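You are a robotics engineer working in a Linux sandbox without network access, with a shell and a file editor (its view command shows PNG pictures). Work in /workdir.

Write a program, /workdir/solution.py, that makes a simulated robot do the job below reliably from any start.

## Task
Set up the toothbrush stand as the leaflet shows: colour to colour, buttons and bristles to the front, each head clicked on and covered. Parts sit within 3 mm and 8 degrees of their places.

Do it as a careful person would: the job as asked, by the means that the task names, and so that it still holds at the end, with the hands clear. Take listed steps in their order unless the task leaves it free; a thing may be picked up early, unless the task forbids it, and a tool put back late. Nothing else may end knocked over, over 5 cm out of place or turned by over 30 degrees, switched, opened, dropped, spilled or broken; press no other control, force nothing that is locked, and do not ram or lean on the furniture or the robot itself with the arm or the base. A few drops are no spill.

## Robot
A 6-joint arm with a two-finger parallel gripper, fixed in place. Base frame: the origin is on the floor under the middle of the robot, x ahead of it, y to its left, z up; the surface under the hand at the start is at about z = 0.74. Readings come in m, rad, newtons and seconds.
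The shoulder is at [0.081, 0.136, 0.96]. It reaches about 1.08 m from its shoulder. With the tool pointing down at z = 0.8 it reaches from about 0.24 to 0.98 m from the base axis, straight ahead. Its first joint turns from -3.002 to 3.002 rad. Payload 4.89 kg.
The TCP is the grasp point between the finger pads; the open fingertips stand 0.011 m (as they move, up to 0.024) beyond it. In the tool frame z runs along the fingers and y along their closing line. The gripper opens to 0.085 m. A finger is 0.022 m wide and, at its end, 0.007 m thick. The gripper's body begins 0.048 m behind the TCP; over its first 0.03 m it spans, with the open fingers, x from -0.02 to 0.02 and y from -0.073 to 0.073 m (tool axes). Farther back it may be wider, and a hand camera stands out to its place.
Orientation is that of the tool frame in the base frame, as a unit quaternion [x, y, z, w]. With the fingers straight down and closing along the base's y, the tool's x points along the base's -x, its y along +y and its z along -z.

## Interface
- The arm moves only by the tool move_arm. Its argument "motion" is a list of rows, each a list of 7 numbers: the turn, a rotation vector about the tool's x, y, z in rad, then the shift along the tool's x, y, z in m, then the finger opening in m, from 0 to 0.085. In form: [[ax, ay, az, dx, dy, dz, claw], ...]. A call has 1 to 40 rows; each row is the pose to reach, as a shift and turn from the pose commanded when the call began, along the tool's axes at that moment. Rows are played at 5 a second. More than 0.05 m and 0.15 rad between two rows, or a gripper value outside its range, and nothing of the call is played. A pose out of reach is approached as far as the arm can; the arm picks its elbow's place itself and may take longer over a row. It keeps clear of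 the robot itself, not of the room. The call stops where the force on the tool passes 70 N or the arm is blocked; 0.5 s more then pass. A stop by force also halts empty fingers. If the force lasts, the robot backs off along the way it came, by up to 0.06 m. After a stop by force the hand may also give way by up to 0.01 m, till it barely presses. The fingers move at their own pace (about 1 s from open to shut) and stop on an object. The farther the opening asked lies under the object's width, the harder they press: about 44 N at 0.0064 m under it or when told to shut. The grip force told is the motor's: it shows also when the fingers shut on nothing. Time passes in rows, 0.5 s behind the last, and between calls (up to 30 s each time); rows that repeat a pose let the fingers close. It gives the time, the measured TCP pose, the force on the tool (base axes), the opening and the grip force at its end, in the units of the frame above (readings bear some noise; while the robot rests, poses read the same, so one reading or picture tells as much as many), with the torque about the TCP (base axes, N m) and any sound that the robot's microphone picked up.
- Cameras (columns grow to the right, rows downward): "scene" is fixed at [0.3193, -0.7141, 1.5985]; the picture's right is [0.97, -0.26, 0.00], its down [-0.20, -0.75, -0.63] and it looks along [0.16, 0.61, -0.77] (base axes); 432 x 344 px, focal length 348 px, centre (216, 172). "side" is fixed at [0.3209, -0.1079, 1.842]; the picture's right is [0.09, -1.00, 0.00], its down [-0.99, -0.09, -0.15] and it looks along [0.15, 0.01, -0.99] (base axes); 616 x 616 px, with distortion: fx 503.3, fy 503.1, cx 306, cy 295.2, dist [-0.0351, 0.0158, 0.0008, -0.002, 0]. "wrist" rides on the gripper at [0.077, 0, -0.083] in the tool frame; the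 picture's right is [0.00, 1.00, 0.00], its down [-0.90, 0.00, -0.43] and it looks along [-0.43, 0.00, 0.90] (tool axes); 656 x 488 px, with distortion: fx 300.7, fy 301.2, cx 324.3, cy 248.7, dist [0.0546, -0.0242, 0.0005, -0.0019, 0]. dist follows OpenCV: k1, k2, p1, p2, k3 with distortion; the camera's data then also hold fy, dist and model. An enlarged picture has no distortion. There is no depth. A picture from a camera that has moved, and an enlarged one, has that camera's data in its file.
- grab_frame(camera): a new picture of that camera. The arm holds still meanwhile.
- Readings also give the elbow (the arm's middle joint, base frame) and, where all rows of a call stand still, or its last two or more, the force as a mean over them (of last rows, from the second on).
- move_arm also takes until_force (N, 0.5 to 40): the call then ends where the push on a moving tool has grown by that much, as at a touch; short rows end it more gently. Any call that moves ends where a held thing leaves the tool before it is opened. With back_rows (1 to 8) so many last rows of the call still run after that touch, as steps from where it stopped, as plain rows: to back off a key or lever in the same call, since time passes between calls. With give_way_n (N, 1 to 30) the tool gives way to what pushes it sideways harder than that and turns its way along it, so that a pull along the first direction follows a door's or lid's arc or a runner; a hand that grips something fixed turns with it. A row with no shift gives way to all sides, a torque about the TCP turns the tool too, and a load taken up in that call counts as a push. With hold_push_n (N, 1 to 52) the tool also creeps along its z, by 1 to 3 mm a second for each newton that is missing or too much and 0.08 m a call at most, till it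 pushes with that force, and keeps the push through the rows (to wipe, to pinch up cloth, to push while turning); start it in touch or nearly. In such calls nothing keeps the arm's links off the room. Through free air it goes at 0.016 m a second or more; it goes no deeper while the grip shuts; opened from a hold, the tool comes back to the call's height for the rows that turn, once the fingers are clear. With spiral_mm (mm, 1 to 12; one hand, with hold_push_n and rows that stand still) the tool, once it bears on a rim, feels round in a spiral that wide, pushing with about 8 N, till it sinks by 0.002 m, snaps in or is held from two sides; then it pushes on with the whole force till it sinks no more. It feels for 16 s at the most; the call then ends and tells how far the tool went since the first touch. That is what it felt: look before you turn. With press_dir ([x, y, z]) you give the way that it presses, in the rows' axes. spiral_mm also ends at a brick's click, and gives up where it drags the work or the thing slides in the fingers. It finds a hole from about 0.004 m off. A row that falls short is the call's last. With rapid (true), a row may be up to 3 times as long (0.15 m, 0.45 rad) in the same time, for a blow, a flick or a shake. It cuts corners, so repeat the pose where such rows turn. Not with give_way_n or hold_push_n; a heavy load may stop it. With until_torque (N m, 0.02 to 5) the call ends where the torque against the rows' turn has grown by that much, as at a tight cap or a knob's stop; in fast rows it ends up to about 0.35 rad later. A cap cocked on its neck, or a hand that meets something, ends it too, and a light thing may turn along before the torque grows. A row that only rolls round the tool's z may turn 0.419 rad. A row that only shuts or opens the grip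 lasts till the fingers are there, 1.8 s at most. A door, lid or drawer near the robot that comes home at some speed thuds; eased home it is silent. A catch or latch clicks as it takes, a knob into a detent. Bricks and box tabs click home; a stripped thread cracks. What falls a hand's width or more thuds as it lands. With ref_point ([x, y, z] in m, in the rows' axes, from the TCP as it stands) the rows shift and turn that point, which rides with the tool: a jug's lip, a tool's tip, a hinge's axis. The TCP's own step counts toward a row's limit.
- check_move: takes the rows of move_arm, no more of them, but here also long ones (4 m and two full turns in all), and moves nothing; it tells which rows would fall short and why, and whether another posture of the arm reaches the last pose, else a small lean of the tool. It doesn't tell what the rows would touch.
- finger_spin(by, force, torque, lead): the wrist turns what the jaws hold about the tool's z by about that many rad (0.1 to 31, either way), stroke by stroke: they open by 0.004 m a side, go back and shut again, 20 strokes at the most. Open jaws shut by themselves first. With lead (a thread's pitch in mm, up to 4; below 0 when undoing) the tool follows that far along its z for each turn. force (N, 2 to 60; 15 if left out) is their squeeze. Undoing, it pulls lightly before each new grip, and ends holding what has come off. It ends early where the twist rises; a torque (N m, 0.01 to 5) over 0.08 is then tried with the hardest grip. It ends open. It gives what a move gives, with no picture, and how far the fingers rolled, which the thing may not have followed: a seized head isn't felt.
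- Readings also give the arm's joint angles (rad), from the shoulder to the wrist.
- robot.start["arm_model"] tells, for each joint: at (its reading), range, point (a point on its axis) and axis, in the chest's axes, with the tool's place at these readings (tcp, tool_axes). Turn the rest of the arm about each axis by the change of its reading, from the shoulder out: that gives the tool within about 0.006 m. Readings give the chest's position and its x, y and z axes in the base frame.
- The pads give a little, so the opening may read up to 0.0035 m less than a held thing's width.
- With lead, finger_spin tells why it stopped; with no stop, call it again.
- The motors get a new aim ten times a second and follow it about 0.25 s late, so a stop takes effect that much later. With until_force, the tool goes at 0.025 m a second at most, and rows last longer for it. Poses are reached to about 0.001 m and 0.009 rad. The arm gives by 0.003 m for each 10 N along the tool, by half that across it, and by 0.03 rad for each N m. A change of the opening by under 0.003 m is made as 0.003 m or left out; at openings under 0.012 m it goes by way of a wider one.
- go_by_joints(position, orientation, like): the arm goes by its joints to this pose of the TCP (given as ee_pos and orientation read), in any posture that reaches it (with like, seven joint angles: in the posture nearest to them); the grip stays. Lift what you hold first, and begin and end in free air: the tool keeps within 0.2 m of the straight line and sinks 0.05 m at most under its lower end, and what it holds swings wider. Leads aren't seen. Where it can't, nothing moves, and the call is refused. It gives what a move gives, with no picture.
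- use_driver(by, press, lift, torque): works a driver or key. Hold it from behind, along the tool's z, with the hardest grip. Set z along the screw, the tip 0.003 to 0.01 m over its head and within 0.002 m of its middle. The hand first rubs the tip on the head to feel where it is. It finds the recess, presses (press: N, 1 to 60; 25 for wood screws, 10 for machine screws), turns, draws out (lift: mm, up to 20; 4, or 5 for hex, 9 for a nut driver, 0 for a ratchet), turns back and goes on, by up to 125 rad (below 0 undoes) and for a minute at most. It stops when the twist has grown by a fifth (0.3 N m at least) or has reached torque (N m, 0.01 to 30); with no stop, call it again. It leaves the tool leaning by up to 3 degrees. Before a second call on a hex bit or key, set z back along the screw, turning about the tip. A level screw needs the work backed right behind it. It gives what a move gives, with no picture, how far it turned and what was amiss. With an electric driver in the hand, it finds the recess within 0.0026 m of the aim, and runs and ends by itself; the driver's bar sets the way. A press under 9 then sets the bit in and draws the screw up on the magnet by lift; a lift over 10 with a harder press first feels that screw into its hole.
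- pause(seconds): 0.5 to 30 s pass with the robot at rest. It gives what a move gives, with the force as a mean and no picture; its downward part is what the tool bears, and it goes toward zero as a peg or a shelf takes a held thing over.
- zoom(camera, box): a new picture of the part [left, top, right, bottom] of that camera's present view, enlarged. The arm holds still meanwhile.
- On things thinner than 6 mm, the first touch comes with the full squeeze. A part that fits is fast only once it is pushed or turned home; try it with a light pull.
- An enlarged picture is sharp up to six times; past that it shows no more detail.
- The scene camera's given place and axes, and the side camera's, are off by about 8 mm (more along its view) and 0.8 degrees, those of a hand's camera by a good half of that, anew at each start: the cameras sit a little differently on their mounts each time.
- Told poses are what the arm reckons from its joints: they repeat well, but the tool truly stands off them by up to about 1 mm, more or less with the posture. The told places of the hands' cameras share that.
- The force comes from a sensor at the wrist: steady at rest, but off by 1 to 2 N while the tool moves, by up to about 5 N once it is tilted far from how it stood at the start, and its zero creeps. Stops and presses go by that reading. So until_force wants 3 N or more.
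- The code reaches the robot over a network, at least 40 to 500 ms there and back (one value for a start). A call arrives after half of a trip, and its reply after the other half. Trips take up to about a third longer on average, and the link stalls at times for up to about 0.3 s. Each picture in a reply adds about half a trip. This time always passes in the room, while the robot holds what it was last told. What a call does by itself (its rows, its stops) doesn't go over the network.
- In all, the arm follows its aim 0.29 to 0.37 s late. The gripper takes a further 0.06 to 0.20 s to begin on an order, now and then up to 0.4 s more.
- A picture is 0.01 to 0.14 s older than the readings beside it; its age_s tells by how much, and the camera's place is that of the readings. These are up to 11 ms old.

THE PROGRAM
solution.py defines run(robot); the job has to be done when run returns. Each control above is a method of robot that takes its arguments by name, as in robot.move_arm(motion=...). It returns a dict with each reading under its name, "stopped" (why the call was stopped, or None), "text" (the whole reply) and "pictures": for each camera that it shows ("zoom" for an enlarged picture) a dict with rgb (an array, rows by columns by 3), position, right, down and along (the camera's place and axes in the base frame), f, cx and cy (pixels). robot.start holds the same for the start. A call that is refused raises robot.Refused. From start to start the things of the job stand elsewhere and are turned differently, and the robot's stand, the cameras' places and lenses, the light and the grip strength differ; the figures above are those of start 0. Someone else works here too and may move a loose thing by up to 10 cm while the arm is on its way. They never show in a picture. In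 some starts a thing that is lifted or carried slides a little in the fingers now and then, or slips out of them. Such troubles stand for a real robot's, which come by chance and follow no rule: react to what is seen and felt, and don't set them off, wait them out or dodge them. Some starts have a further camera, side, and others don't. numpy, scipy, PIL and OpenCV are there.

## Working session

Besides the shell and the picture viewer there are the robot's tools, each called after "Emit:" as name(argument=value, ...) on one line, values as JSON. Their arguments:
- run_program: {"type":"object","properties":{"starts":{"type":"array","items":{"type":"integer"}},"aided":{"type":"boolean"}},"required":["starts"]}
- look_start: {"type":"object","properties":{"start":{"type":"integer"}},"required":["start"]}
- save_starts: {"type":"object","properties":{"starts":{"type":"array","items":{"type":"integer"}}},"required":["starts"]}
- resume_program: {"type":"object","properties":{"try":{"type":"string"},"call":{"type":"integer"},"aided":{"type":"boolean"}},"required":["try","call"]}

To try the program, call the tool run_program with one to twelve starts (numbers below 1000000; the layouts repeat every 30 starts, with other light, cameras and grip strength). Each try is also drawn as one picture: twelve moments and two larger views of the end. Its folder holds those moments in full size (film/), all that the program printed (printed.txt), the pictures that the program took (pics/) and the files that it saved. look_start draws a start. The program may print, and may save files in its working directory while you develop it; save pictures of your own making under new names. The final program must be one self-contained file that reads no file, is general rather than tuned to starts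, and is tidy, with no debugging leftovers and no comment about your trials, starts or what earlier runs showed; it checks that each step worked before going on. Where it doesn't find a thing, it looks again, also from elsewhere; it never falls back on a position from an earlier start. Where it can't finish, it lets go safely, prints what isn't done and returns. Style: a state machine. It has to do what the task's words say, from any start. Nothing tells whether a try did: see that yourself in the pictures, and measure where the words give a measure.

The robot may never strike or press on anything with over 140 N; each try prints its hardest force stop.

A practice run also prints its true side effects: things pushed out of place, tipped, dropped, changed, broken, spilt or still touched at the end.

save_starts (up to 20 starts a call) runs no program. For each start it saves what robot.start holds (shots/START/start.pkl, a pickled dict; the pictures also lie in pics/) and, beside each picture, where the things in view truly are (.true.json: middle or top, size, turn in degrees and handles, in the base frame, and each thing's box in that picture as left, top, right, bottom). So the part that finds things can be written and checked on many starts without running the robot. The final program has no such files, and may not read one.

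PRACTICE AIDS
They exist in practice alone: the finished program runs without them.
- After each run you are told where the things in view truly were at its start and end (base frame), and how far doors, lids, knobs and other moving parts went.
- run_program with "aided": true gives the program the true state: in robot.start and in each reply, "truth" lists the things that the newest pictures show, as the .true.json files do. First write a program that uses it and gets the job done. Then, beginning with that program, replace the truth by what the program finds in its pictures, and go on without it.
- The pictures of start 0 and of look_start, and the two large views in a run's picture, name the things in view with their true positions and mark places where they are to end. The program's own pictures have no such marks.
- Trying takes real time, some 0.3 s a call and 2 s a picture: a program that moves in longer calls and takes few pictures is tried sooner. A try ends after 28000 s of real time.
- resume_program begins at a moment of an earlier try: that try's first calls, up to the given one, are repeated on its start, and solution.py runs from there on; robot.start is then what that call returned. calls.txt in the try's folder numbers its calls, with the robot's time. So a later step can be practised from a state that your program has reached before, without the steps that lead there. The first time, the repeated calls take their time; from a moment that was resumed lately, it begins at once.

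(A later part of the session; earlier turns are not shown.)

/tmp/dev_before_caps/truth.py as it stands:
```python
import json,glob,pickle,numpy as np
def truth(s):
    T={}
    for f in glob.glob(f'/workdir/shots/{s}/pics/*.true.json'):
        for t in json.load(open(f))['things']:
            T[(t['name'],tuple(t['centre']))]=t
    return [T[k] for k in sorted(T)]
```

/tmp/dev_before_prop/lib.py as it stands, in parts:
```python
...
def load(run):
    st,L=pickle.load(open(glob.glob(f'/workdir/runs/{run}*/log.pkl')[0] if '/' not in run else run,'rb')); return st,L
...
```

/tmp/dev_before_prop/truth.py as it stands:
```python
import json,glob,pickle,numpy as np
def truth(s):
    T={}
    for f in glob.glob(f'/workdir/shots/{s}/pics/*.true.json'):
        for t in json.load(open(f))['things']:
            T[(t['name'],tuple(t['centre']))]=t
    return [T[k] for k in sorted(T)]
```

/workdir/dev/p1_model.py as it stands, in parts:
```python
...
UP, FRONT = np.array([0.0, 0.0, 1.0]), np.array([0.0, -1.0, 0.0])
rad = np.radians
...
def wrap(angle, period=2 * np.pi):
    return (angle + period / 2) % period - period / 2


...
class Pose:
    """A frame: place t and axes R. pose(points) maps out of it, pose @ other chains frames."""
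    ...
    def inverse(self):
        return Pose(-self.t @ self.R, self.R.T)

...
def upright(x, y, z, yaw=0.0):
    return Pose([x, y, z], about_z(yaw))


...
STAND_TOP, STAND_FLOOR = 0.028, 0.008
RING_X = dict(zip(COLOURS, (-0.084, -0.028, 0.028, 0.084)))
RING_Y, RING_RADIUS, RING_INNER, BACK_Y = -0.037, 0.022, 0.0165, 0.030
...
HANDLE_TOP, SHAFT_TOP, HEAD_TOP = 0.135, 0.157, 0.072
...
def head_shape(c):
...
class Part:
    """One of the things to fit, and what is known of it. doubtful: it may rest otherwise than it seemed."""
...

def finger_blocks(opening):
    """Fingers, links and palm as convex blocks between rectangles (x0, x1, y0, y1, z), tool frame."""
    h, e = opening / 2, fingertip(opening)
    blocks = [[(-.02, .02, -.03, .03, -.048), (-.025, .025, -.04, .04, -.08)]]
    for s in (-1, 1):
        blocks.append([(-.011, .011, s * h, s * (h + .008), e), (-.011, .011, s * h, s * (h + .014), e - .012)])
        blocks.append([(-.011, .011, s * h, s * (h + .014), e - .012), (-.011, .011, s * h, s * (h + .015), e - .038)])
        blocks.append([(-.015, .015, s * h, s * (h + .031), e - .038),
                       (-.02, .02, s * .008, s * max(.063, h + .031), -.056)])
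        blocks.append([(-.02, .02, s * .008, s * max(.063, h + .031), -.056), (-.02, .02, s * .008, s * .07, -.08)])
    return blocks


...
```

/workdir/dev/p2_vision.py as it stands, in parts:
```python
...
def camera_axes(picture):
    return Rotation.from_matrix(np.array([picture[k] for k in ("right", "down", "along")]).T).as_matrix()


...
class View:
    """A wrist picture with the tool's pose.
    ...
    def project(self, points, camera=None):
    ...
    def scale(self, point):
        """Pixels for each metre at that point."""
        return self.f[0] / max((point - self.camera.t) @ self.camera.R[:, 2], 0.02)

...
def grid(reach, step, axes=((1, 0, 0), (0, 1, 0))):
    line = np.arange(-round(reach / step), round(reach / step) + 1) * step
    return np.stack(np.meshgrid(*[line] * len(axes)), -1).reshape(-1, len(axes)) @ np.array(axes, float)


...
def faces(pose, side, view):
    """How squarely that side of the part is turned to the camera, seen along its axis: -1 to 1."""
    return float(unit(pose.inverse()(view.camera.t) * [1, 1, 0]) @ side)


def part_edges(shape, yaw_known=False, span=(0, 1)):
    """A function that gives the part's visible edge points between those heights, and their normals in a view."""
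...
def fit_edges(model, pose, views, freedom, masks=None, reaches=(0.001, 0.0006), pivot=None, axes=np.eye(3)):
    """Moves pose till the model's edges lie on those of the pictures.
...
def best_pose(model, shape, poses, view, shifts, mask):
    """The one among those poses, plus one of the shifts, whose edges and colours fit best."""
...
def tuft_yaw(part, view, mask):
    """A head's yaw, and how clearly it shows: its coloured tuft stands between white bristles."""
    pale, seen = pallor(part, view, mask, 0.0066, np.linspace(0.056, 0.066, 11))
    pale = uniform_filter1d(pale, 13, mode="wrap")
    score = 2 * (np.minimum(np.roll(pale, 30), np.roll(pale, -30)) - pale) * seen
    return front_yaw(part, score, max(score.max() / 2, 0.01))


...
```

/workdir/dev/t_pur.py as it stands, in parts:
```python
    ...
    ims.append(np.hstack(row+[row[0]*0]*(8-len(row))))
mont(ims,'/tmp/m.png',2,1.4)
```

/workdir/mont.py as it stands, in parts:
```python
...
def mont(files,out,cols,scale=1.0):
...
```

Emit:
run_program(starts=[131,132,133,134])

```text
start 131: the program ran to its end; ended at 776 s after 339 calls; force stops 0; side effects: none; picture: runs/034_start131/film.png
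truly, at the start (base frame, m): toothbrush stand middle [0.678, -0.099, 0.754], turned -77.0 degrees; red toothbrush handle middle [0.5, 0.138, 0.818], turned -77.0 degrees; head cover middle [0.513, -0.226, 0.756], turned -62.0 degrees; yellow toothbrush handle middle [0.6, 0.118, 0.818], turned -104.0 degrees; head cover middle [0.53, -0.36, 0.756], turned -87.0 degrees; green toothbrush handle middle [0.608, 0.19, 0.818], turned -104.0 degrees; head cover middle [0.565, -0.409, 0.756], turned -63.0 degrees; blue toothbrush handle middle [0.55, 0.08, 0.818], turned -98.0 degrees; head cover middle [0.55, -0.468, 0.756], turned -65.0 degrees; rinse cup middle [0.52, -0.033, 0.779], turned 118.0 degrees; toothpaste tube middle [0.717, 0.071, 0.8], turned -175.0 degrees; floss pot middle [0.838, -0.495, 0.764], turned -14.0 degrees; rinse cup middle [0.76, -0.423, 0.779], turned -60.0 degrees; red brush head middle [0.647, -0.448, 0.786], turned -99.0 degrees; yellow brush head middle [0.66, -0.361, 0.786], turned -99.0 degrees; green brush head middle [0.64, -0.491, 0.786], turned -99.0 degrees
truly, at the end (base frame, m): toothbrush stand middle [0.678, -0.099, 0.754], turned -77.0 degrees; red toothbrush handle middle [0.623, -0.025, 0.826], turned -77.0 degrees; head cover middle [0.625, -0.025, 0.942], turned 26.0 degrees; yellow toothbrush handle middle [0.636, -0.08, 0.826], turned -77.0 degrees; head cover middle [0.638, -0.08, 0.941], turned -28.0 degrees; green toothbrush handle middle [0.648, -0.134, 0.826], turned -78.0 degrees; head cover middle [0.649, -0.134, 0.942], turned -50.0 degrees; blue toothbrush handle middle [0.662, -0.189, 0.826], turned -78.0 degrees; head cover middle [0.663, -0.189, 0.941], turned -9.0 degrees; rinse cup middle [0.687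, -0.006, 0.787], turned 161.0 degrees; toothpaste tube middle [0.701, -0.067, 0.808], turned 103.0 degrees; floss pot middle [0.714, -0.116, 0.772], turned -31.0 degrees; rinse cup middle [0.727, -0.178, 0.787], turned -47.0 degrees; red brush head middle [0.623, -0.025, 0.919], turned -76.0 degrees; yellow brush head middle [0.636, -0.08, 0.919], turned -76.0 degrees; green brush head middle [0.648, -0.134, 0.919], turned -75.0 degrees
The stand is set up.

start 132: the program ran to its end; ended at 779 s after 373 calls; force stops 0; side effects: none; picture: runs/034_start132/film.png
truly, at the start (base frame, m): toothbrush stand middle [0.639, 0.0, 0.754], turned -91.0 degrees; red toothbrush handle middle [0.54, 0.269, 0.818], turned -85.0 degrees; head cover middle [0.528, -0.164, 0.756], turned -64.0 degrees; yellow toothbrush handle middle [0.753, 0.099, 0.818], turned -121.0 degrees; head cover middle [0.611, -0.288, 0.756], turned -82.0 degrees; green toothbrush handle middle [0.756, 0.22, 0.818], turned -42.0 degrees; head cover middle [0.61, -0.347, 0.756], turned -26.0 degrees; blue toothbrush handle middle [0.498, 0.202, 0.818], turned -98.0 degrees; head cover middle [0.497, -0.379, 0.756], turned -91.0 degrees; rinse cup middle [0.627, 0.296, 0.779], turned -131.0 degrees; toothpaste tube middle [0.814, 0.306, 0.8], turned -33.0 degrees; floss pot middle [0.525, -0.044, 0.764], turned -57.0 degrees; rinse cup middle [0.729, -0.437, 0.779], turned 126.0 degrees; red brush head middle [0.76, -0.297, 0.786], turned -127.0 degrees; yellow brush head middle [0.813, -0.227, 0.786], turned -127.0 degrees; green brush head middle [0.733, -0.332, 0.786], turned -127.0 degrees
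truly, at the end (base frame, m): toothbrush stand middle [0.639, 0.0, 0.754], turned -91.0 degrees; red toothbrush handle middle [0.604, 0.085, 0.826], turned -91.0 degrees; head cover middle [0.606, 0.085, 0.941], turned -35.0 degrees; yellow toothbrush handle middle [0.603, 0.029, 0.826], turned -91.0 degrees; head cover middle [0.605, 0.029, 0.941], turned 37.0 degrees; green toothbrush handle middle [0.602, -0.028, 0.826], turned -93.0 degrees; head cover middle [0.604, -0.028, 0.941], turned 18.0 degrees; blue toothbrush handle middle [0.601, -0.083, 0.826], turned -92.0 degrees; head cover middle [0.603, -0.083, 0.941], turned 148.0 degrees; rinse cup middle [0.671, 0.087, 0.787], turned -118.0 degrees; toothpaste tube middle [0.669, 0.024, 0.808], turned -91.0 degrees; floss pot middle [0.669, -0.026, 0.772], turned -119.0 degrees; rinse cup middle [0.668, -0.089, 0.787], turned 155.0 degrees; red brush head middle [0.604, 0.085, 0.919], turned -91.0 degrees; yellow brush head middle [0.603, 0.029, 0.919], turned -91.0 degrees; green brush head middle [0.602, -0.028, 0.919], turned -91.0 degrees
carry: the arm was stopped (stopped in row 16: the held thing left the tool; the commanded pose is now the measured one)
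The stand is set up.

start 133: the program ran to its end; ended at 850 s after 401 calls; force stops 0; side effects: none; picture: runs/034_start133/film.png
truly, at the start (base frame, m): toothbrush stand middle [0.67, 0.003, 0.754], turned -93.0 degrees; red toothbrush handle middle [0.613, 0.271, 0.818], turned -94.0 degrees; head cover middle [0.566, -0.196, 0.756], turned 21.0 degrees; yellow toothbrush handle middle [0.814, 0.204, 0.818], turned -144.0 degrees; head cover middle [0.683, -0.183, 0.756], turned -76.0 degrees; green toothbrush handle middle [0.756, 0.34, 0.818], turned -56.0 degrees; head cover middle [0.618, -0.274, 0.756], turned -121.0 degrees; blue toothbrush handle middle [0.559, 0.102, 0.818], turned -79.0 degrees; head cover middle [0.624, -0.406, 0.756], turned -96.0 degrees; rinse cup middle [0.902, -0.017, 0.779], turned -60.0 degrees; toothpaste tube middle [0.819, 0.004, 0.8], turned 21.0 degrees; floss pot middle [0.826, -0.438, 0.764], turned -100.0 degrees; rinse cup middle [0.698, -0.255, 0.779], turned 135.0 degrees; red brush head middle [0.791, -0.286, 0.786], turned -86.0 degrees; yellow brush head middle [0.784, -0.199, 0.786], turned -86.0 degrees; green brush head middle [0.794, -0.33, 0.786], turned -86.0 degrees
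truly, at the end (base frame, m): toothbrush stand middle [0.67, 0.003, 0.754], turned -93.0 degrees; red toothbrush handle middle [0.637, 0.089, 0.826], turned -93.0 degrees; head cover middle [0.636, 0.033, 0.941], turned 32.0 degrees; yellow toothbrush handle middle [0.634, 0.033, 0.826], turned -93.0 degrees; head cover middle [0.639, 0.088, 0.941], turned 11.0 degrees; green toothbrush handle middle [0.632, -0.023, 0.826], turned -93.0 degrees; head cover middle [0.633, -0.024, 0.941], turned -64.0 degrees; blue toothbrush handle middle [0.629, -0.08, 0.826], turned -93.0 degrees; head cover middle [0.63, -0.08, 0.941], turned -39.0 degrees; rinse cup middle [0.704, 0.09, 0.787], turned -48.0 degrees; toothpaste tube middle [0.701, 0.026, 0.808], turned -93.0 degrees; floss pot middle [0.699, -0.024, 0.772], turned -134.0 degrees; rinse cup middle [0.696, -0.086, 0.787], turned 162.0 degrees; red brush head middle [0.637, 0.089, 0.919], turned -92.0 degrees; yellow brush head middle [0.634, 0.033, 0.919], turned -92.0 degrees; green brush head middle [0.632, -0.023, 0.919], turned -91.0 degrees
approach: the cup isn't where it seemed to be
verify: the blue handle is off by 0.5 mm and 6 degrees
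The stand is set up.

start 134: the program ran to its end; ended at 788 s after 440 calls; force stops 0; side effects: none; picture: runs/034_start134/film.png
truly, at the start (base frame, m): toothbrush stand middle [0.727, -0.137, 0.754], turned -90.0 degrees; red toothbrush handle middle [0.551, -0.017, 0.818], turned -76.0 degrees; head cover middle [0.545, -0.278, 0.756], turned -106.0 degrees; yellow toothbrush handle middle [0.701, 0.045, 0.818], turned -102.0 degrees; head cover middle [0.597, -0.361, 0.756], turned 134.0 degrees; green toothbrush handle middle [0.755, 0.22, 0.818], turned -103.0 degrees; head cover middle [0.646, -0.433, 0.756], turned -63.0 degrees; blue toothbrush handle middle [0.603, 0.006, 0.818], turned -86.0 degrees; head cover middle [0.698, -0.496, 0.756], turned 153.0 degrees; rinse cup middle [0.775, 0.054, 0.779], turned -177.0 degrees; toothpaste tube middle [0.669, 0.111, 0.8], turned 126.0 degrees; floss pot middle [0.661, -0.363, 0.764], turned 6.0 degrees; rinse cup middle [0.592, -0.094, 0.779], turned 31.0 degrees; red brush head middle [0.792, -0.434, 0.786], turned -85.0 degrees; yellow brush head middle [0.785, -0.346, 0.786], turned -85.0 degrees; green brush head middle [0.796, -0.478, 0.786], turned -85.0 degrees
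truly, at the end (base frame, m): toothbrush stand middle [0.727, -0.137, 0.754], turned -90.0 degrees; red toothbrush handle middle [0.69, -0.054, 0.826], turned -90.0 degrees; head cover middle [0.692, -0.054, 0.942], turned -60.0 degrees; yellow toothbrush handle middle [0.691, -0.11, 0.826], turned -90.0 degrees; head cover middle [0.692, -0.11, 0.941], turned -164.0 degrees; green toothbrush handle middle [0.691, -0.166, 0.826], turned -90.0 degrees; head cover middle [0.693, -0.166, 0.941], turned -17.0 degrees; blue toothbrush handle middle [0.691, -0.222, 0.826], turned -90.0 degrees; head cover middle [0.693, -0.222, 0.942], turned -138.0 degrees; rinse cup middle [0.758, -0.225, 0.787], turned -161.0 degrees; toothpaste tube middle [0.757, -0.112, 0.808], turned 95.0 degrees; floss pot middle [0.758, -0.162, 0.772], turned -23.0 degrees; rinse cup middle [0.757, -0.049, 0.787], turned 32.0 degrees; red brush head middle [0.69, -0.054, 0.919], turned -89.0 degrees; yellow brush head middle [0.691, -0.11, 0.919], turned -89.0 degrees; green brush head middle [0.691, -0.166, 0.919], turned -89.0 degrees
aim: the blue handle doesn't sit well in the fingers
carry: the arm was stopped (stopped in row 9: the held thing left the tool; the commanded pose is now the measured one)
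carry: the arm was stopped (stopped in row 5: the held thing left the tool; the commanded pose is now the measured one)
The stand is set up.
```

```bash
cd /workdir; md5sum solution.py
```

```text
51183170bb7888d2b03bea46b1d1ad17  solution.py
```

Emit:
run_program(starts=[20,21,22,23,24])

```text
start 20: the program ran to its end; ended at 724 s after 346 calls; force stops 0; side effects: none; picture: runs/035_start20/film.png
truly, at the start (base frame, m): toothbrush stand middle [0.578, 0.003, 0.754], turned 0.0 degrees; red toothbrush handle middle [0.452, 0.257, 0.818], turned -79.0 degrees; head cover middle [0.6, -0.108, 0.756], turned -90.0 degrees; yellow toothbrush handle middle [0.68, 0.114, 0.818], turned -143.0 degrees; head cover middle [0.553, -0.198, 0.756], turned -106.0 degrees; green toothbrush handle middle [0.548, 0.322, 0.818], turned -47.0 degrees; head cover middle [0.553, -0.287, 0.756], turned -96.0 degrees; blue toothbrush handle middle [0.504, 0.196, 0.818], turned -129.0 degrees; head cover middle [0.505, -0.21, 0.756], turned -77.0 degrees; rinse cup middle [0.646, 0.411, 0.779], turned 142.0 degrees; toothpaste tube middle [0.608, 0.19, 0.8], turned -120.0 degrees; floss pot middle [0.482, -0.376, 0.764], turned 82.0 degrees; rinse cup middle [0.652, -0.216, 0.779], turned -138.0 degrees; red brush head middle [0.762, -0.221, 0.786], turned -106.0 degrees; yellow brush head middle [0.787, -0.137, 0.786], turned -106.0 degrees; green brush head middle [0.749, -0.263, 0.786], turned -106.0 degrees
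truly, at the end (base frame, m): toothbrush stand middle [0.578, 0.003, 0.754], turned 0.0 degrees; red toothbrush handle middle [0.494, -0.034, 0.826], turned 0.0 degrees; head cover middle [0.494, -0.032, 0.941], turned 44.0 degrees; yellow toothbrush handle middle [0.55, -0.034, 0.826], turned 0.0 degrees; head cover middle [0.55, -0.032, 0.941], turned -31.0 degrees; green toothbrush handle middle [0.606, -0.034, 0.826], turned 1.0 degrees; head cover middle [0.661, -0.032, 0.941], turned 9.0 degrees; blue toothbrush handle middle [0.662, -0.034, 0.826], turned -1.0 degrees; head cover middle [0.606, -0.033, 0.941], turned -122.0 degrees; rinse cup middle [0.666, 0.033, 0.787], turned 67.0 degrees; toothpaste tube middle [0.553, 0.034, 0.808], turned 180.0 degrees; floss pot middle [0.603, 0.033, 0.772], turned 127.0 degrees; rinse cup middle [0.49, 0.033, 0.787], turned -123.0 degrees; red brush head middle [0.494, -0.034, 0.919], turned 1.0 degrees; yellow brush head middle [0.55, -0.034, 0.919], turned 1.0 degrees; green brush head middle [0.606, -0.034, 0.919], turned 0.0 degrees
The stand is set up.

start 21: the program ran to its end; ended at 732 s after 411 calls; force stops 0; side effects: none; picture: runs/035_start21/film.png
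truly, at the start (base frame, m): toothbrush stand middle [0.699, -0.048, 0.754], turned 152.0 degrees; red toothbrush handle middle [0.666, 0.201, 0.818], turned -96.0 degrees; head cover middle [0.505, -0.259, 0.756], turned -66.0 degrees; yellow toothbrush handle middle [0.653, 0.104, 0.818], turned -124.0 degrees; head cover middle [0.605, -0.203, 0.756], turned -41.0 degrees; green toothbrush handle middle [0.604, 0.315, 0.818], turned -86.0 degrees; head cover middle [0.511, -0.371, 0.756], turned -113.0 degrees; blue toothbrush handle middle [0.592, 0.139, 0.818], turned -99.0 degrees; head cover middle [0.523, -0.423, 0.756], turned -27.0 degrees; rinse cup middle [0.676, 0.266, 0.779], turned 100.0 degrees; toothpaste tube middle [0.749, 0.121, 0.8], turned -139.0 degrees; floss pot middle [0.498, -0.189, 0.764], turned -11.0 degrees; rinse cup middle [0.804, -0.249, 0.779], turned -163.0 degrees; red brush head middle [0.703, -0.338, 0.786], turned -64.0 degrees; yellow brush head middle [0.665, -0.258, 0.786], turned -64.0 degrees; green brush head middle [0.722, -0.377, 0.786], turned -64.0 degrees
truly, at the end (base frame, m): toothbrush stand middle [0.699, -0.048, 0.754], turned 152.0 degrees; red toothbrush handle middle [0.791, -0.055, 0.826], turned 151.0 degrees; head cover middle [0.741, -0.03, 0.941], turned 25.0 degrees; yellow toothbrush handle middle [0.741, -0.029, 0.826], turned 152.0 degrees; head cover middle [0.79, -0.057, 0.941], turned -130.0 degrees; green toothbrush handle middle [0.692, -0.002, 0.826], turned 151.0 degrees; head cover middle [0.691, -0.003, 0.941], turned 24.0 degrees; blue toothbrush handle middle [0.643, 0.025, 0.826], turned 151.0 degrees; head cover middle [0.642, 0.023, 0.941], turned -179.0 degrees; rinse cup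 middle [0.607, -0.032, 0.787], turned 57.0 degrees; toothpaste tube middle [0.707, -0.085, 0.808], turned 152.0 degrees; floss pot middle [0.663, -0.062, 0.772], turned 21.0 degrees; rinse cup middle [0.762, -0.116, 0.787], turned -147.0 degrees; red brush head middle [0.791, -0.055, 0.919], turned 152.0 degrees; yellow brush head middle [0.741, -0.029, 0.919], turned 151.0 degrees; green brush head middle [0.692, -0.002, 0.919], turned 152.0 degrees
verify: the blue handle is off by 0.3 mm and 9 degrees
carry: the arm was stopped (stopped in row 10: the held thing left the tool; the commanded pose is now the measured one)
The stand is set up.

start 22: the program ran to its end; ended at 718 s after 375 calls; force stops 0; side effects: none; picture: runs/035_start22/film.png
truly, at the start (base frame, m): toothbrush stand middle [0.639, 0.021, 0.754], turned -100.0 degrees; red toothbrush handle middle [0.47, 0.24, 0.818], turned -63.0 degrees; head cover middle [0.484, -0.193, 0.756], turned -86.0 degrees; yellow toothbrush handle middle [0.68, 0.216, 0.818], turned -143.0 degrees; head cover middle [0.549, -0.292, 0.756], turned -68.0 degrees; green toothbrush handle middle [0.624, 0.225, 0.818], turned -55.0 degrees; head cover middle [0.462, -0.339, 0.756], turned -90.0 degrees; blue toothbrush handle middle [0.54, 0.192, 0.818], turned -130.0 degrees; head cover middle [0.45, -0.288, 0.756], turned -57.0 degrees; rinse cup middle [0.483, 0.072, 0.779], turned -145.0 degrees; toothpaste tube middle [0.567, 0.314, 0.8], turned -108.0 degrees; floss pot middle [0.794, -0.04, 0.764], turned -129.0 degrees; rinse cup middle [0.711, -0.295, 0.779], turned -6.0 degrees; red brush head middle [0.627, -0.346, 0.786], turned -86.0 degrees; yellow brush head middle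 [0.621, -0.258, 0.786], turned -86.0 degrees; green brush head middle [0.63, -0.389, 0.786], turned -86.0 degrees
truly, at the end (base frame, m): toothbrush stand middle [0.639, 0.02, 0.754], turned -100.0 degrees; red toothbrush handle middle [0.617, 0.109, 0.826], turned -100.0 degrees; head cover middle [0.619, 0.109, 0.942], turned -51.0 degrees; yellow toothbrush handle middle [0.608, 0.055, 0.826], turned -100.0 degrees; head cover middle [0.609, 0.054, 0.941], turned -34.0 degrees; green toothbrush handle middle [0.598, 0.0, 0.826], turned -99.0 degrees; head cover middle [0.59, -0.056, 0.941], turned -40.0 degrees; blue toothbrush handle middle [0.588, -0.056, 0.826], turned -101.0 degrees; head cover middle [0.6, -0.001, 0.941], turned -38.0 degrees; rinse cup middle [0.685, 0.102, 0.787], turned -125.0 degrees; toothpaste tube middle [0.673, 0.04, 0.808], turned -100.0 degrees; floss pot middle [0.665, -0.01, 0.772], turned 161.0 degrees; rinse cup middle [0.653, -0.071, 0.787], turned -1.0 degrees; red brush head middle [0.617, 0.109, 0.919], turned -98.0 degrees; yellow brush head middle [0.608, 0.055, 0.919], turned -99.0 degrees; green brush head middle [0.598, 0.0, 0.919], turned -99.0 degrees
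grasp: the fingers didn't shut on the floss
The stand is set up.

start 23: the program ran to its end; ended at 775 s after 389 calls; force stops 0; side effects: none; picture: runs/035_start23/film.png
truly, at the start (base frame, m): toothbrush stand middle [0.583, -0.143, 0.754], turned -100.0 degrees; red toothbrush handle middle [0.599, 0.119, 0.818], turned -113.0 degrees; head cover middle [0.41, -0.331, 0.756], turned -81.0 degrees; yellow toothbrush handle middle [0.625, 0.036, 0.818], turned -147.0 degrees; head cover middle [0.505, -0.438, 0.756], turned -124.0 degrees; green toothbrush handle middle [0.413, 0.141, 0.818], turned -77.0 degrees; head cover middle [0.418, -0.428, 0.756], turned -61.0 degrees; blue toothbrush handle middle [0.412, 0.023, 0.818], turned -133.0 degrees; head cover middle [0.496, -0.507, 0.756], turned -69.0 degrees; rinse cup middle [0.756, 0.003, 0.779], turned -116.0 degrees; toothpaste tube middle [0.704, 0.107, 0.8], turned -9.0 degrees; floss pot middle [0.731, -0.4, 0.764], turned -65.0 degrees; rinse cup middle [0.727, -0.266, 0.779], turned 51.0 degrees; red brush head middle [0.602, -0.433, 0.786], turned -70.0 degrees; yellow brush head middle [0.572, -0.351, 0.786], turned -70.0 degrees; green brush head middle [0.617, -0.475, 0.786], turned -70.0 degrees
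truly, at the end (base frame, m): toothbrush stand middle [0.583, -0.143, 0.754], turned -100.0 degrees; red toothbrush handle middle [0.56, -0.054, 0.826], turned -101.0 degrees; head cover middle [0.562, -0.055, 0.941], turned 75.0 degrees; yellow toothbrush handle middle [0.551, -0.109, 0.826], turned -100.0 degrees; head cover middle [0.553, -0.108, 0.941], turned -73.0 degrees; green toothbrush handle middle [0.542, -0.165, 0.826], turned -100.0 degrees; head cover middle [0.543, -0.165, 0.941], turned 4.0 degrees; blue toothbrush handle middle [0.533, -0.22, 0.826], turned -100.0 degrees; head cover middle [0.535, -0.22, 0.942], turned -18.0 degrees; rinse cup middle [0.598, -0.235, 0.787], turned -140.0 degrees; toothpaste tube middle [0.617, -0.124, 0.808], turned -99.0 degrees; floss pot middle [0.609, -0.173, 0.772], turned -104.0 degrees; rinse cup middle [0.627, -0.061, 0.787], turned 57.0 degrees; red brush head middle [0.561, -0.054, 0.919], turned -99.0 degrees; yellow brush head middle [0.551, -0.109, 0.919], turned -99.0 degrees; green brush head middle [0.542, -0.165, 0.919], turned -99.0 degrees
approach: the cup isn't where it seemed to be
The stand is set up.

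start 24: the program ran to its end; ended at 746 s after 367 calls; force stops 0; side effects: none; picture: runs/035_start24/film.png
truly, at the start (base frame, m): toothbrush stand middle [0.574, 0.052, 0.754], turned 30.0 degrees; red toothbrush handle middle [0.447, 0.294, 0.818], turned -103.0 degrees; head cover middle [0.386, -0.057, 0.756], turned -55.0 degrees; yellow toothbrush handle middle [0.458, 0.23, 0.818], turned -125.0 degrees; head cover middle [0.345, -0.174, 0.756], turned -78.0 degrees; green toothbrush handle middle [0.356, 0.353, 0.818], turned -71.0 degrees; head cover middle [0.512, -0.315, 0.756], turned -125.0 degrees; blue toothbrush handle middle [0.362, 0.116, 0.818], turned -85.0 degrees; head cover middle [0.429, -0.315, 0.756], turned -89.0 degrees; rinse cup middle [0.562, 0.278, 0.779], turned -47.0 degrees; toothpaste tube middle [0.558, 0.379, 0.8], turned 73.0 degrees; floss pot middle [0.547, -0.397, 0.764], turned 39.0 degrees; rinse cup middle [0.479, -0.182, 0.779], turned -133.0 degrees; red brush head middle [0.602, -0.228, 0.786], turned -86.0 degrees; yellow brush head middle [0.597, -0.14, 0.786], turned -86.0 degrees; green brush head middle [0.605, -0.272, 0.786], turned -86.0 degrees
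truly, at the end (base frame, m): toothbrush stand middle [0.574, 0.052, 0.754], turned 30.0 degrees; red toothbrush handle middle [0.52, -0.022, 0.826], turned 30.0 degrees; head cover middle [0.52, -0.02, 0.941], turned -9.0 degrees; yellow toothbrush handle middle [0.569, 0.006, 0.826], turned 29.0 degrees; head cover middle [0.568, 0.007, 0.942], turned -62.0 degrees; green toothbrush handle middle [0.616, 0.034, 0.826], turned 30.0 degrees; head cover middle [0.616, 0.036, 0.941], turned -139.0 degrees; blue toothbrush handle middle [0.664, 0.063, 0.826], turned 30.0 degrees; head cover middle [0.663, 0.065, 0.941], turned -44.0 degrees; rinse cup middle [0.483, 0.034, 0.787], turned -121.0 degrees; toothpaste tube middle [0.536, 0.066, 0.808], turned 30.0 degrees; floss pot middle [0.581, 0.091, 0.772], turned 99.0 degrees; rinse cup middle [0.634, 0.123, 0.787], turned -87.0 degrees; red brush head middle [0.52, -0.022, 0.919], turned 32.0 degrees; yellow brush head middle [0.569, 0.006, 0.919], turned 31.0 degrees; green brush head middle [0.616, 0.034, 0.919], turned 31.0 degrees
verify: the yellow handle is off by 0.8 mm and 6 degrees
The stand is set up.
```

```bash
cd /workdir && md5sum solution.py && ls runs | tail -7
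```

```text
51183170bb7888d2b03bea46b1d1ad17  solution.py
034_start133
034_start134
035_start20
035_start21
035_start22
035_start23
035_start24
```

Emit:
run_program(starts=[25,26,27,28,29])

```text
start 25: the program ran to its end; ended at 717 s after 351 calls; force stops 0; side effects: none; picture: runs/036_start25/film.png
truly, at the start (base frame, m): toothbrush stand middle [0.671, -0.078, 0.754], turned -91.0 degrees; red toothbrush handle middle [0.525, 0.143, 0.818], turned -70.0 degrees; head cover middle [0.645, -0.295, 0.756], turned -116.0 degrees; yellow toothbrush handle middle [0.622, 0.135, 0.818], turned -83.0 degrees; head cover middle [0.646, -0.233, 0.756], turned -91.0 degrees; green toothbrush handle middle [0.707, 0.273, 0.818], turned -95.0 degrees; head cover middle [0.582, -0.405, 0.756], turned -44.0 degrees; blue toothbrush handle middle [0.515, 0.055, 0.818], turned -91.0 degrees; head cover middle [0.659, -0.485, 0.756], turned -69.0 degrees; rinse cup middle [0.549, -0.15, 0.779], turned 64.0 degrees; toothpaste tube middle [0.759, 0.193, 0.8], turned -117.0 degrees; floss pot middle [0.701, -0.302, 0.764], turned 149.0 degrees; rinse cup middle [0.845, -0.177, 0.779], turned 86.0 degrees; red brush head middle [0.809, -0.358, 0.786], turned -82.0 degrees; yellow brush head middle [0.796, -0.271, 0.786], turned -82.0 degrees; green brush head middle [0.816, -0.402, 0.786], turned -82.0 degrees
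truly, at the end (base frame, m): toothbrush stand middle [0.671, -0.078, 0.754], turned -91.0 degrees; red toothbrush handle middle [0.636, 0.006, 0.826], turned -91.0 degrees; head cover middle [0.636, -0.05, 0.942], turned -90.0 degrees; yellow toothbrush handle middle [0.634, -0.049, 0.826], turned -91.0 degrees; head cover middle [0.637, 0.006, 0.942], turned 178.0 degrees; green toothbrush handle middle [0.633, -0.106, 0.826], turned -91.0 degrees; head cover middle [0.635, -0.107, 0.941], turned 0.0 degrees; blue toothbrush handle middle [0.633, -0.162, 0.826], turned -91.0 degrees; head cover middle [0.635, -0.162, 0.941], turned -175.0 degrees; rinse cup middle [0.702, 0.009, 0.787], turned 77.0 degrees; toothpaste tube middle [0.702, -0.053, 0.808], turned 90.0 degrees; floss pot middle [0.701, -0.104, 0.772], turned 103.0 degrees; rinse cup middle [0.699, -0.167, 0.787], turned 70.0 degrees; red brush head middle [0.636, 0.006, 0.919], turned -91.0 degrees; yellow brush head middle [0.634, -0.049, 0.919], turned -91.0 degrees; green brush head middle [0.633, -0.106, 0.919], turned -91.0 degrees
The stand is set up.

start 26: the program ran to its end; ended at 621 s after 343 calls; force stops 0; side effects: none; picture: runs/036_start26/film.png
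truly, at the start (base frame, m): toothbrush stand middle [0.519, 0.051, 0.754], turned -91.0 degrees; red toothbrush handle middle [0.456, 0.304, 0.818], turned -87.0 degrees; head cover middle [0.498, -0.131, 0.756], turned -116.0 degrees; yellow toothbrush handle middle [0.553, 0.253, 0.818], turned -129.0 degrees; head cover middle [0.429, -0.16, 0.756], turned -100.0 degrees; green toothbrush handle middle [0.504, 0.421, 0.818], turned -43.0 degrees; head cover middle [0.364, -0.174, 0.756], turned -128.0 degrees; blue toothbrush handle middle [0.401, 0.202, 0.818], turned -133.0 degrees; head cover middle [0.38, -0.344, 0.756], turned -76.0 degrees; rinse cup middle [0.638, 0.087, 0.779], turned -173.0 degrees; toothpaste tube middle [0.354, 0.283, 0.8], turned -34.0 degrees; floss pot middle [0.639, -0.126, 0.764], turned 47.0 degrees; rinse cup middle [0.375, 0.012, 0.779], turned 171.0 degrees; red brush head middle [0.49, -0.295, 0.786], turned -119.0 degrees; yellow brush head middle [0.533, -0.219, 0.786], turned -119.0 degrees; green brush head middle [0.468, -0.334, 0.786], turned -119.0 degrees
truly, at the end (base frame, m): toothbrush stand middle [0.519, 0.051, 0.754], turned -91.0 degrees; red toothbrush handle middle [0.483, 0.136, 0.826], turned -91.0 degrees; head cover middle [0.485, 0.136, 0.941], turned -87.0 degrees; yellow toothbrush handle middle [0.483, 0.079, 0.826], turned -91.0 degrees; head cover middle [0.484, 0.079, 0.941], turned -40.0 degrees; green toothbrush handle middle [0.482, 0.024, 0.826], turned -90.0 degrees; head cover middle [0.484, 0.023, 0.941], turned -69.0 degrees; blue toothbrush handle middle [0.481, -0.032, 0.826], turned -91.0 degrees; head cover middle [0.483, -0.032, 0.941], turned -47.0 degrees; rinse cup middle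 [0.55, 0.139, 0.787], turned -174.0 degrees; toothpaste tube middle [0.55, 0.076, 0.808], turned -90.0 degrees; floss pot middle [0.549, 0.026, 0.772], turned 2.0 degrees; rinse cup middle [0.548, -0.037, 0.787], turned -174.0 degrees; red brush head middle [0.483, 0.136, 0.919], turned -90.0 degrees; yellow brush head middle [0.483, 0.079, 0.919], turned -90.0 degrees; green brush head middle [0.482, 0.024, 0.919], turned -90.0 degrees
The stand is set up.

start 27: the program ran to its end; ended at 623 s after 341 calls; force stops 0; side effects: none; picture: runs/036_start27/film.png
truly, at the start (base frame, m): toothbrush stand middle [0.657, -0.105, 0.754], turned -80.0 degrees; red toothbrush handle middle [0.587, 0.163, 0.818], turned -87.0 degrees; head cover middle [0.511, -0.152, 0.756], turned -60.0 degrees; yellow toothbrush handle middle [0.677, 0.112, 0.818], turned -94.0 degrees; head cover middle [0.62, -0.418, 0.756], turned 11.0 degrees; green toothbrush handle middle [0.603, 0.262, 0.818], turned -69.0 degrees; head cover middle [0.612, -0.292, 0.756], turned -90.0 degrees; blue toothbrush handle middle [0.523, 0.097, 0.818], turned -91.0 degrees; head cover middle [0.601, -0.477, 0.756], turned -109.0 degrees; rinse cup middle [0.809, -0.003, 0.779], turned -18.0 degrees; toothpaste tube middle [0.733, 0.276, 0.8], turned -70.0 degrees; floss pot middle [0.903, -0.233, 0.764], turned 125.0 degrees; rinse cup middle [0.798, -0.196, 0.779], turned -134.0 degrees; red brush head middle [0.693, -0.434, 0.786], turned -89.0 degrees; yellow brush head middle [0.692, -0.346, 0.786], turned -89.0 degrees; green brush head middle [0.693, -0.478, 0.786], turned -89.0 degrees
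truly, at the end (base frame, m): toothbrush stand middle [0.657, -0.105, 0.754], turned -80.0 degrees; red toothbrush handle middle [0.607, -0.029, 0.826], turned -81.0 degrees; head cover middle [0.608, -0.029, 0.942], turned -36.0 degrees; yellow toothbrush handle middle [0.617, -0.084, 0.826], turned -81.0 degrees; head cover middle [0.627, -0.139, 0.942], turned 81.0 degrees; green toothbrush handle middle [0.625, -0.139, 0.826], turned -80.0 degrees; head cover middle [0.618, -0.083, 0.941], turned -5.0 degrees; blue toothbrush handle middle [0.635, -0.194, 0.826], turned -80.0 degrees; head cover middle [0.637, -0.194, 0.941], turned -53.0 degrees; rinse cup middle [0.702, -0.186, 0.787], turned -35.0 degrees; toothpaste tube middle [0.682, -0.075, 0.808], turned -80.0 degrees; floss pot middle [0.691, -0.124, 0.772], turned 81.0 degrees; rinse cup middle [0.672, -0.013, 0.787], turned -124.0 degrees; red brush head middle [0.607, -0.029, 0.919], turned -80.0 degrees; yellow brush head middle [0.617, -0.084, 0.919], turned -80.0 degrees; green brush head middle [0.625, -0.139, 0.919], turned -80.0 degrees
The stand is set up.

start 28: the program ran to its end; ended at 672 s after 337 calls; force stops 0; side effects: none; picture: runs/036_start28/film.png
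truly, at the start (base frame, m): toothbrush stand middle [0.581, -0.003, 0.754], turned -108.0 degrees; red toothbrush handle middle [0.501, 0.241, 0.818], turned -109.0 degrees; head cover middle [0.397, -0.2, 0.756], turned -115.0 degrees; yellow toothbrush handle middle [0.424, 0.08, 0.818], turned -85.0 degrees; head cover middle [0.454, -0.206, 0.756], turned -78.0 degrees; green toothbrush handle middle [0.602, 0.283, 0.818], turned -44.0 degrees; head cover middle [0.496, -0.289, 0.756], turned -74.0 degrees; blue toothbrush handle middle [0.542, 0.189, 0.818], turned -65.0 degrees; head cover middle [0.442, -0.317, 0.756], turned -69.0 degrees; rinse cup middle [0.487, 0.323, 0.779], turned 18.0 degrees; toothpaste tube middle [0.603, 0.21, 0.8], turned 171.0 degrees; floss pot middle [0.583, -0.305, 0.764], turned -109.0 degrees; rinse cup middle [0.529, -0.219, 0.779], turned -151.0 degrees; red brush head middle [0.723, -0.184, 0.786], turned -88.0 degrees; yellow brush head middle [0.719, -0.096, 0.786], turned -88.0 degrees; green brush head middle [0.724, -0.228, 0.786], turned -88.0 degrees
truly, at the end (base frame, m): toothbrush stand middle [0.581, -0.003, 0.754], turned -108.0 degrees; red toothbrush handle middle [0.571, 0.088, 0.826], turned -108.0 degrees; head cover middle [0.556, 0.035, 0.941], turned -27.0 degrees; yellow toothbrush handle middle [0.554, 0.036, 0.826], turned -108.0 degrees; head cover middle [0.573, 0.088, 0.941], turned -171.0 degrees; green toothbrush handle middle [0.537, -0.019, 0.826], turned -107.0 degrees; head cover middle [0.538, -0.02, 0.942], turned -168.0 degrees; blue toothbrush handle middle [0.52, -0.071, 0.826], turned -108.0 degrees; head cover middle [0.522, -0.072, 0.941], turned -71.0 degrees; rinse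 cup middle [0.583, -0.096, 0.787], turned -44.0 degrees; toothpaste tube middle [0.618, 0.012, 0.808], turned -108.0 degrees; floss pot middle [0.602, -0.036, 0.772], turned -157.0 degrees; rinse cup middle [0.636, 0.072, 0.787], turned -109.0 degrees; red brush head middle [0.571, 0.088, 0.919], turned -107.0 degrees; yellow brush head middle [0.554, 0.036, 0.919], turned -108.0 degrees; green brush head middle [0.537, -0.019, 0.919], turned -107.0 degrees
The stand is set up.

start 29: the program ran to its end; ended at 896 s after 398 calls; force stops 0; side effects: none; picture: runs/036_start29/film.png
truly, at the start (base frame, m): toothbrush stand middle [0.57, -0.063, 0.754], turned -90.0 degrees; red toothbrush handle middle [0.426, 0.208, 0.818], turned -51.0 degrees; head cover middle [0.517, -0.267, 0.756], turned 94.0 degrees; yellow toothbrush handle middle [0.581, 0.176, 0.818], turned -147.0 degrees; head cover middle [0.428, -0.233, 0.756], turned -104.0 degrees; green toothbrush handle middle [0.448, 0.298, 0.818], turned -96.0 degrees; head cover middle [0.511, -0.429, 0.756], turned 41.0 degrees; blue toothbrush handle middle [0.439, 0.018, 0.818], turned -98.0 degrees; head cover middle [0.527, -0.38, 0.756], turned -79.0 degrees; rinse cup middle [0.715, 0.005, 0.779], turned -118.0 degrees; toothpaste tube middle [0.571, 0.111, 0.8], turned 34.0 degrees; floss pot middle [0.703, -0.133, 0.764], turned 155.0 degrees; rinse cup middle [0.452, -0.122, 0.779], turned 166.0 degrees; red brush head middle [0.616, -0.364, 0.786], turned -106.0 degrees; yellow brush head middle [0.641, -0.28, 0.786], turned -106.0 degrees; green brush head middle [0.604, -0.407, 0.786], turned -106.0 degrees
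truly, at the end (base frame, m): toothbrush stand middle [0.57, -0.063, 0.754], turned -90.0 degrees; red toothbrush handle middle [0.533, 0.02, 0.826], turned -92.0 degrees; head cover middle [0.535, 0.02, 0.941], turned -130.0 degrees; yellow toothbrush handle middle [0.534, -0.036, 0.826], turned -91.0 degrees; head cover middle [0.535, -0.035, 0.941], turned -59.0 degrees; green toothbrush handle middle [0.534, -0.091, 0.826], turned -90.0 degrees; head cover middle [0.536, -0.147, 0.941], turned 101.0 degrees; blue toothbrush handle middle [0.534, -0.147, 0.826], turned -90.0 degrees; head cover middle [0.536, -0.091, 0.942], turned -3.0 degrees; rinse cup middle [0.601, -0.151, 0.787], turned -132.0 degrees; toothpaste tube middle [0.601, -0.037, 0.808], turned -90.0 degrees; floss pot middle [0.601, -0.088, 0.772], turned 111.0 degrees; rinse cup middle [0.6, 0.025, 0.787], turned 167.0 degrees; red brush head middle [0.533, 0.02, 0.919], turned -89.0 degrees; yellow brush head middle [0.534, -0.036, 0.919], turned -90.0 degrees; green brush head middle [0.534, -0.091, 0.919], turned -89.0 degrees
aim: the yellow handle doesn't sit well in the fingers
The stand is set up.
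```

```bash
cd /workdir; ls runs/035_start21 runs/035_start21/pics | head -16; ls runs/035_start21/pics | tail -8; head -5 runs/035_start21/calls.txt | cut -c1-220; for r in runs/035_* runs/036_*; do echo "$r snaps $(grep -ci 'snap' $r/calls.txt) thud $(grep -ci 'thud' $r/calls.txt) leant $(grep -ci 'leant' $r/calls.txt) left $(grep -c 'left the tool' $r/calls.txt)"; done
```

```text
runs/035_start21:
calls.txt
film
film.png
pics
printed.txt
solution.py

runs/035_start21/pics:
000_scene.json
000_scene.png
000_side.json
000_side.png
000_wrist.json
000_wrist.png
002_wrist.json
448_zoom.json
448_zoom.png
452_wrist.json
452_wrist.png
454_wrist.json
454_wrist.png
456_wrist.json
456_wrist.png
1 2.1 s move_arm
2 2.2 s grab_frame
3 4.8 s move_arm
4 4.8 s grab_frame
5 7.2 s move_arm
runs/035_start20 snaps 0 thud 0 leant 0 left 0
runs/035_start21 snaps 0 thud 0 leant 0 left 0
runs/035_start22 snaps 0 thud 0 leant 0 left 0
runs/035_start23 snaps 0 thud 0 leant 0 left 0
runs/035_start24 snaps 0 thud 0 leant 0 left 0
runs/036_start25 snaps 0 thud 0 leant 0 left 0
runs/036_start26 snaps 0 thud 0 leant 0 left 0
runs/036_start27 snaps 0 thud 0 leant 0 left 0
runs/036_start28 snaps 0 thud 0 leant 0 left 0
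runs/036_start29 snaps 0 thud 0 leant 0 left 0
```

View /workdir/runs/035_start21/film.png

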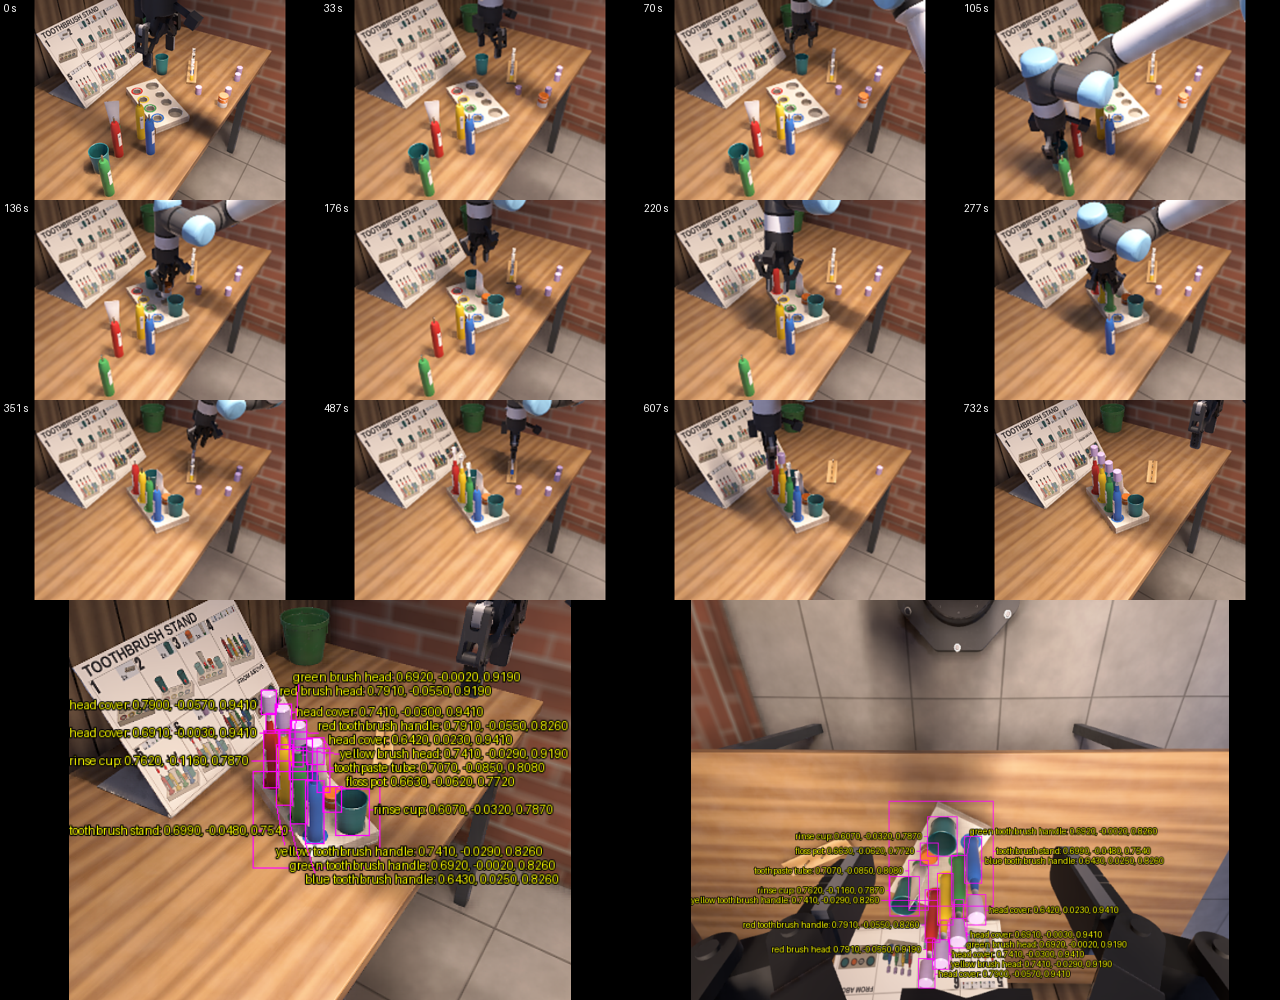

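```bash
cd /workdir/dev && cat > t_blue.py <<'EOF'
from lib import *
import lib,json,types
lib.__dict__['dbg']=lambda *a:None; lib.__dict__['finger_blocks']=lambda o:[]
ST={20:(.578,.003,0),21:(.699,-.048,152),22:(.639,.02,-100),23:(.583,-.143,-100),24:(.574,.052,30),25:(.671,-.078,-91),26:(.519,.051,-91),27:(.657,-.105,-80),28:(.581,-.003,-108),29:(.57,-.063,-90)}
rig=types.SimpleNamespace(told=Pose([0,0,0]),white=np.zeros(2),mount=lambda:Pose([0,0,0])); ims=[]
for s,(x,y,a) in ST.items():
    d=glob.glob(f'/workdir/runs/03[56]_start{s}')[0]; S=upright(x,y,.74,rad(a)); out=''
    files=sorted(glob.glob(d+'/pics/*_zoom.json'))[-42:]
    for c in('green','blue'):
        sh=head_shape(c); seat=S@Pose([RING_X[c],RING_Y,STAND_FLOOR+HANDLE_TOP]); res=[]
        for f in files:
            P=json.load(open(f)); P['rgb']=cv2.imread(f[:-4]+'png')[...,::-1].copy()
            cam=Pose(P['position'],camera_axes(P)); q=cam.inverse()(seat([0,0,.05])); uv=q[:2]/q[2]*P['f']+[P['cx'],P['cy']]
            if not(.05<q[2]<.25 and 120<uv[0]<536 and 60<uv[1]<428): continue
            v=View(P,P['position'],.04,rig); m=part_edges(sh,True)
            fit=fit_edges(m,best_pose(m,sh,[seat],v,grid(.008,.0007),v.free),[v],[.002,.002,0,0,0,0])
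            if fit.share<.65: continue
            p=Part('head',sh,c,fit.pose); yaw,clear=tuft_yaw(p,v,v.free)
            res.append((faces(fit.pose,FRONT,v)+.2*fit.share,fit.share,np.degrees(wrap(yaw-S.yaw)),clear,f,v,fit.pose))
        if not res: out+=f' | {c} not measured'; continue
        r=max(res,key=lambda r:r[0]); out+=' | %s pic %s facing %.1f fit %.2f yaw-stand %+.1f clear %.1f'%(c,r[4][-13:-10],r[0]-.2*r[1],*r[1:4])
        if c=='blue':
            v,pose=r[5:]; u=v.project(pose([0,0,.04])); h=.045*v.scale(pose([0,0,.04])); k=130/h
            im=cv2.warpAffine(cv2.imread(r[4][:-4]+'png'),np.float32([[k,0,130-k*u[0]],[0,k,130-k*u[1]]]),(260,260)); cv2.putText(im,str(s),(4,18),0,.6,(0,0,0),2); ims.append(im)
    print(s,out,flush=True)
mont(ims,'/tmp/m.png',5,1.0)
EOF
python3 t_blue.py
```

```text
20  | green not measured | blue not measured
21  | green pic 319 facing 1.0 fit 0.74 yaw-stand +3.6 clear 0.8 | blue pic 349 facing 1.0 fit 0.71 yaw-stand +3.4 clear 1.3
22  | green pic 392 facing 1.0 fit 0.76 yaw-stand -0.5 clear 0.9 | blue pic 351 facing 1.0 fit 0.71 yaw-stand -2.3 clear 1.5
23  | green pic 333 facing 1.0 fit 0.93 yaw-stand +0.6 clear 0.8 | blue pic 364 facing 1.0 fit 0.93 yaw-stand +1.1 clear 1.4
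24  | green pic 317 facing 1.0 fit 0.74 yaw-stand -0.3 clear 0.7 | blue pic 344 facing 1.0 fit 0.79 yaw-stand +0.6 clear 0.9
25  | green pic 298 facing 1.0 fit 0.86 yaw-stand +0.1 clear 0.8 | blue pic 325 facing 1.0 fit 0.84 yaw-stand +1.6 clear 1.5
26  | green not measured | blue not measured
27  | green not measured | blue not measured
28  | green pic 283 facing 1.0 fit 0.70 yaw-stand +3.7 clear 1.1 | blue not measured
29  | green not measured | blue not measured
```

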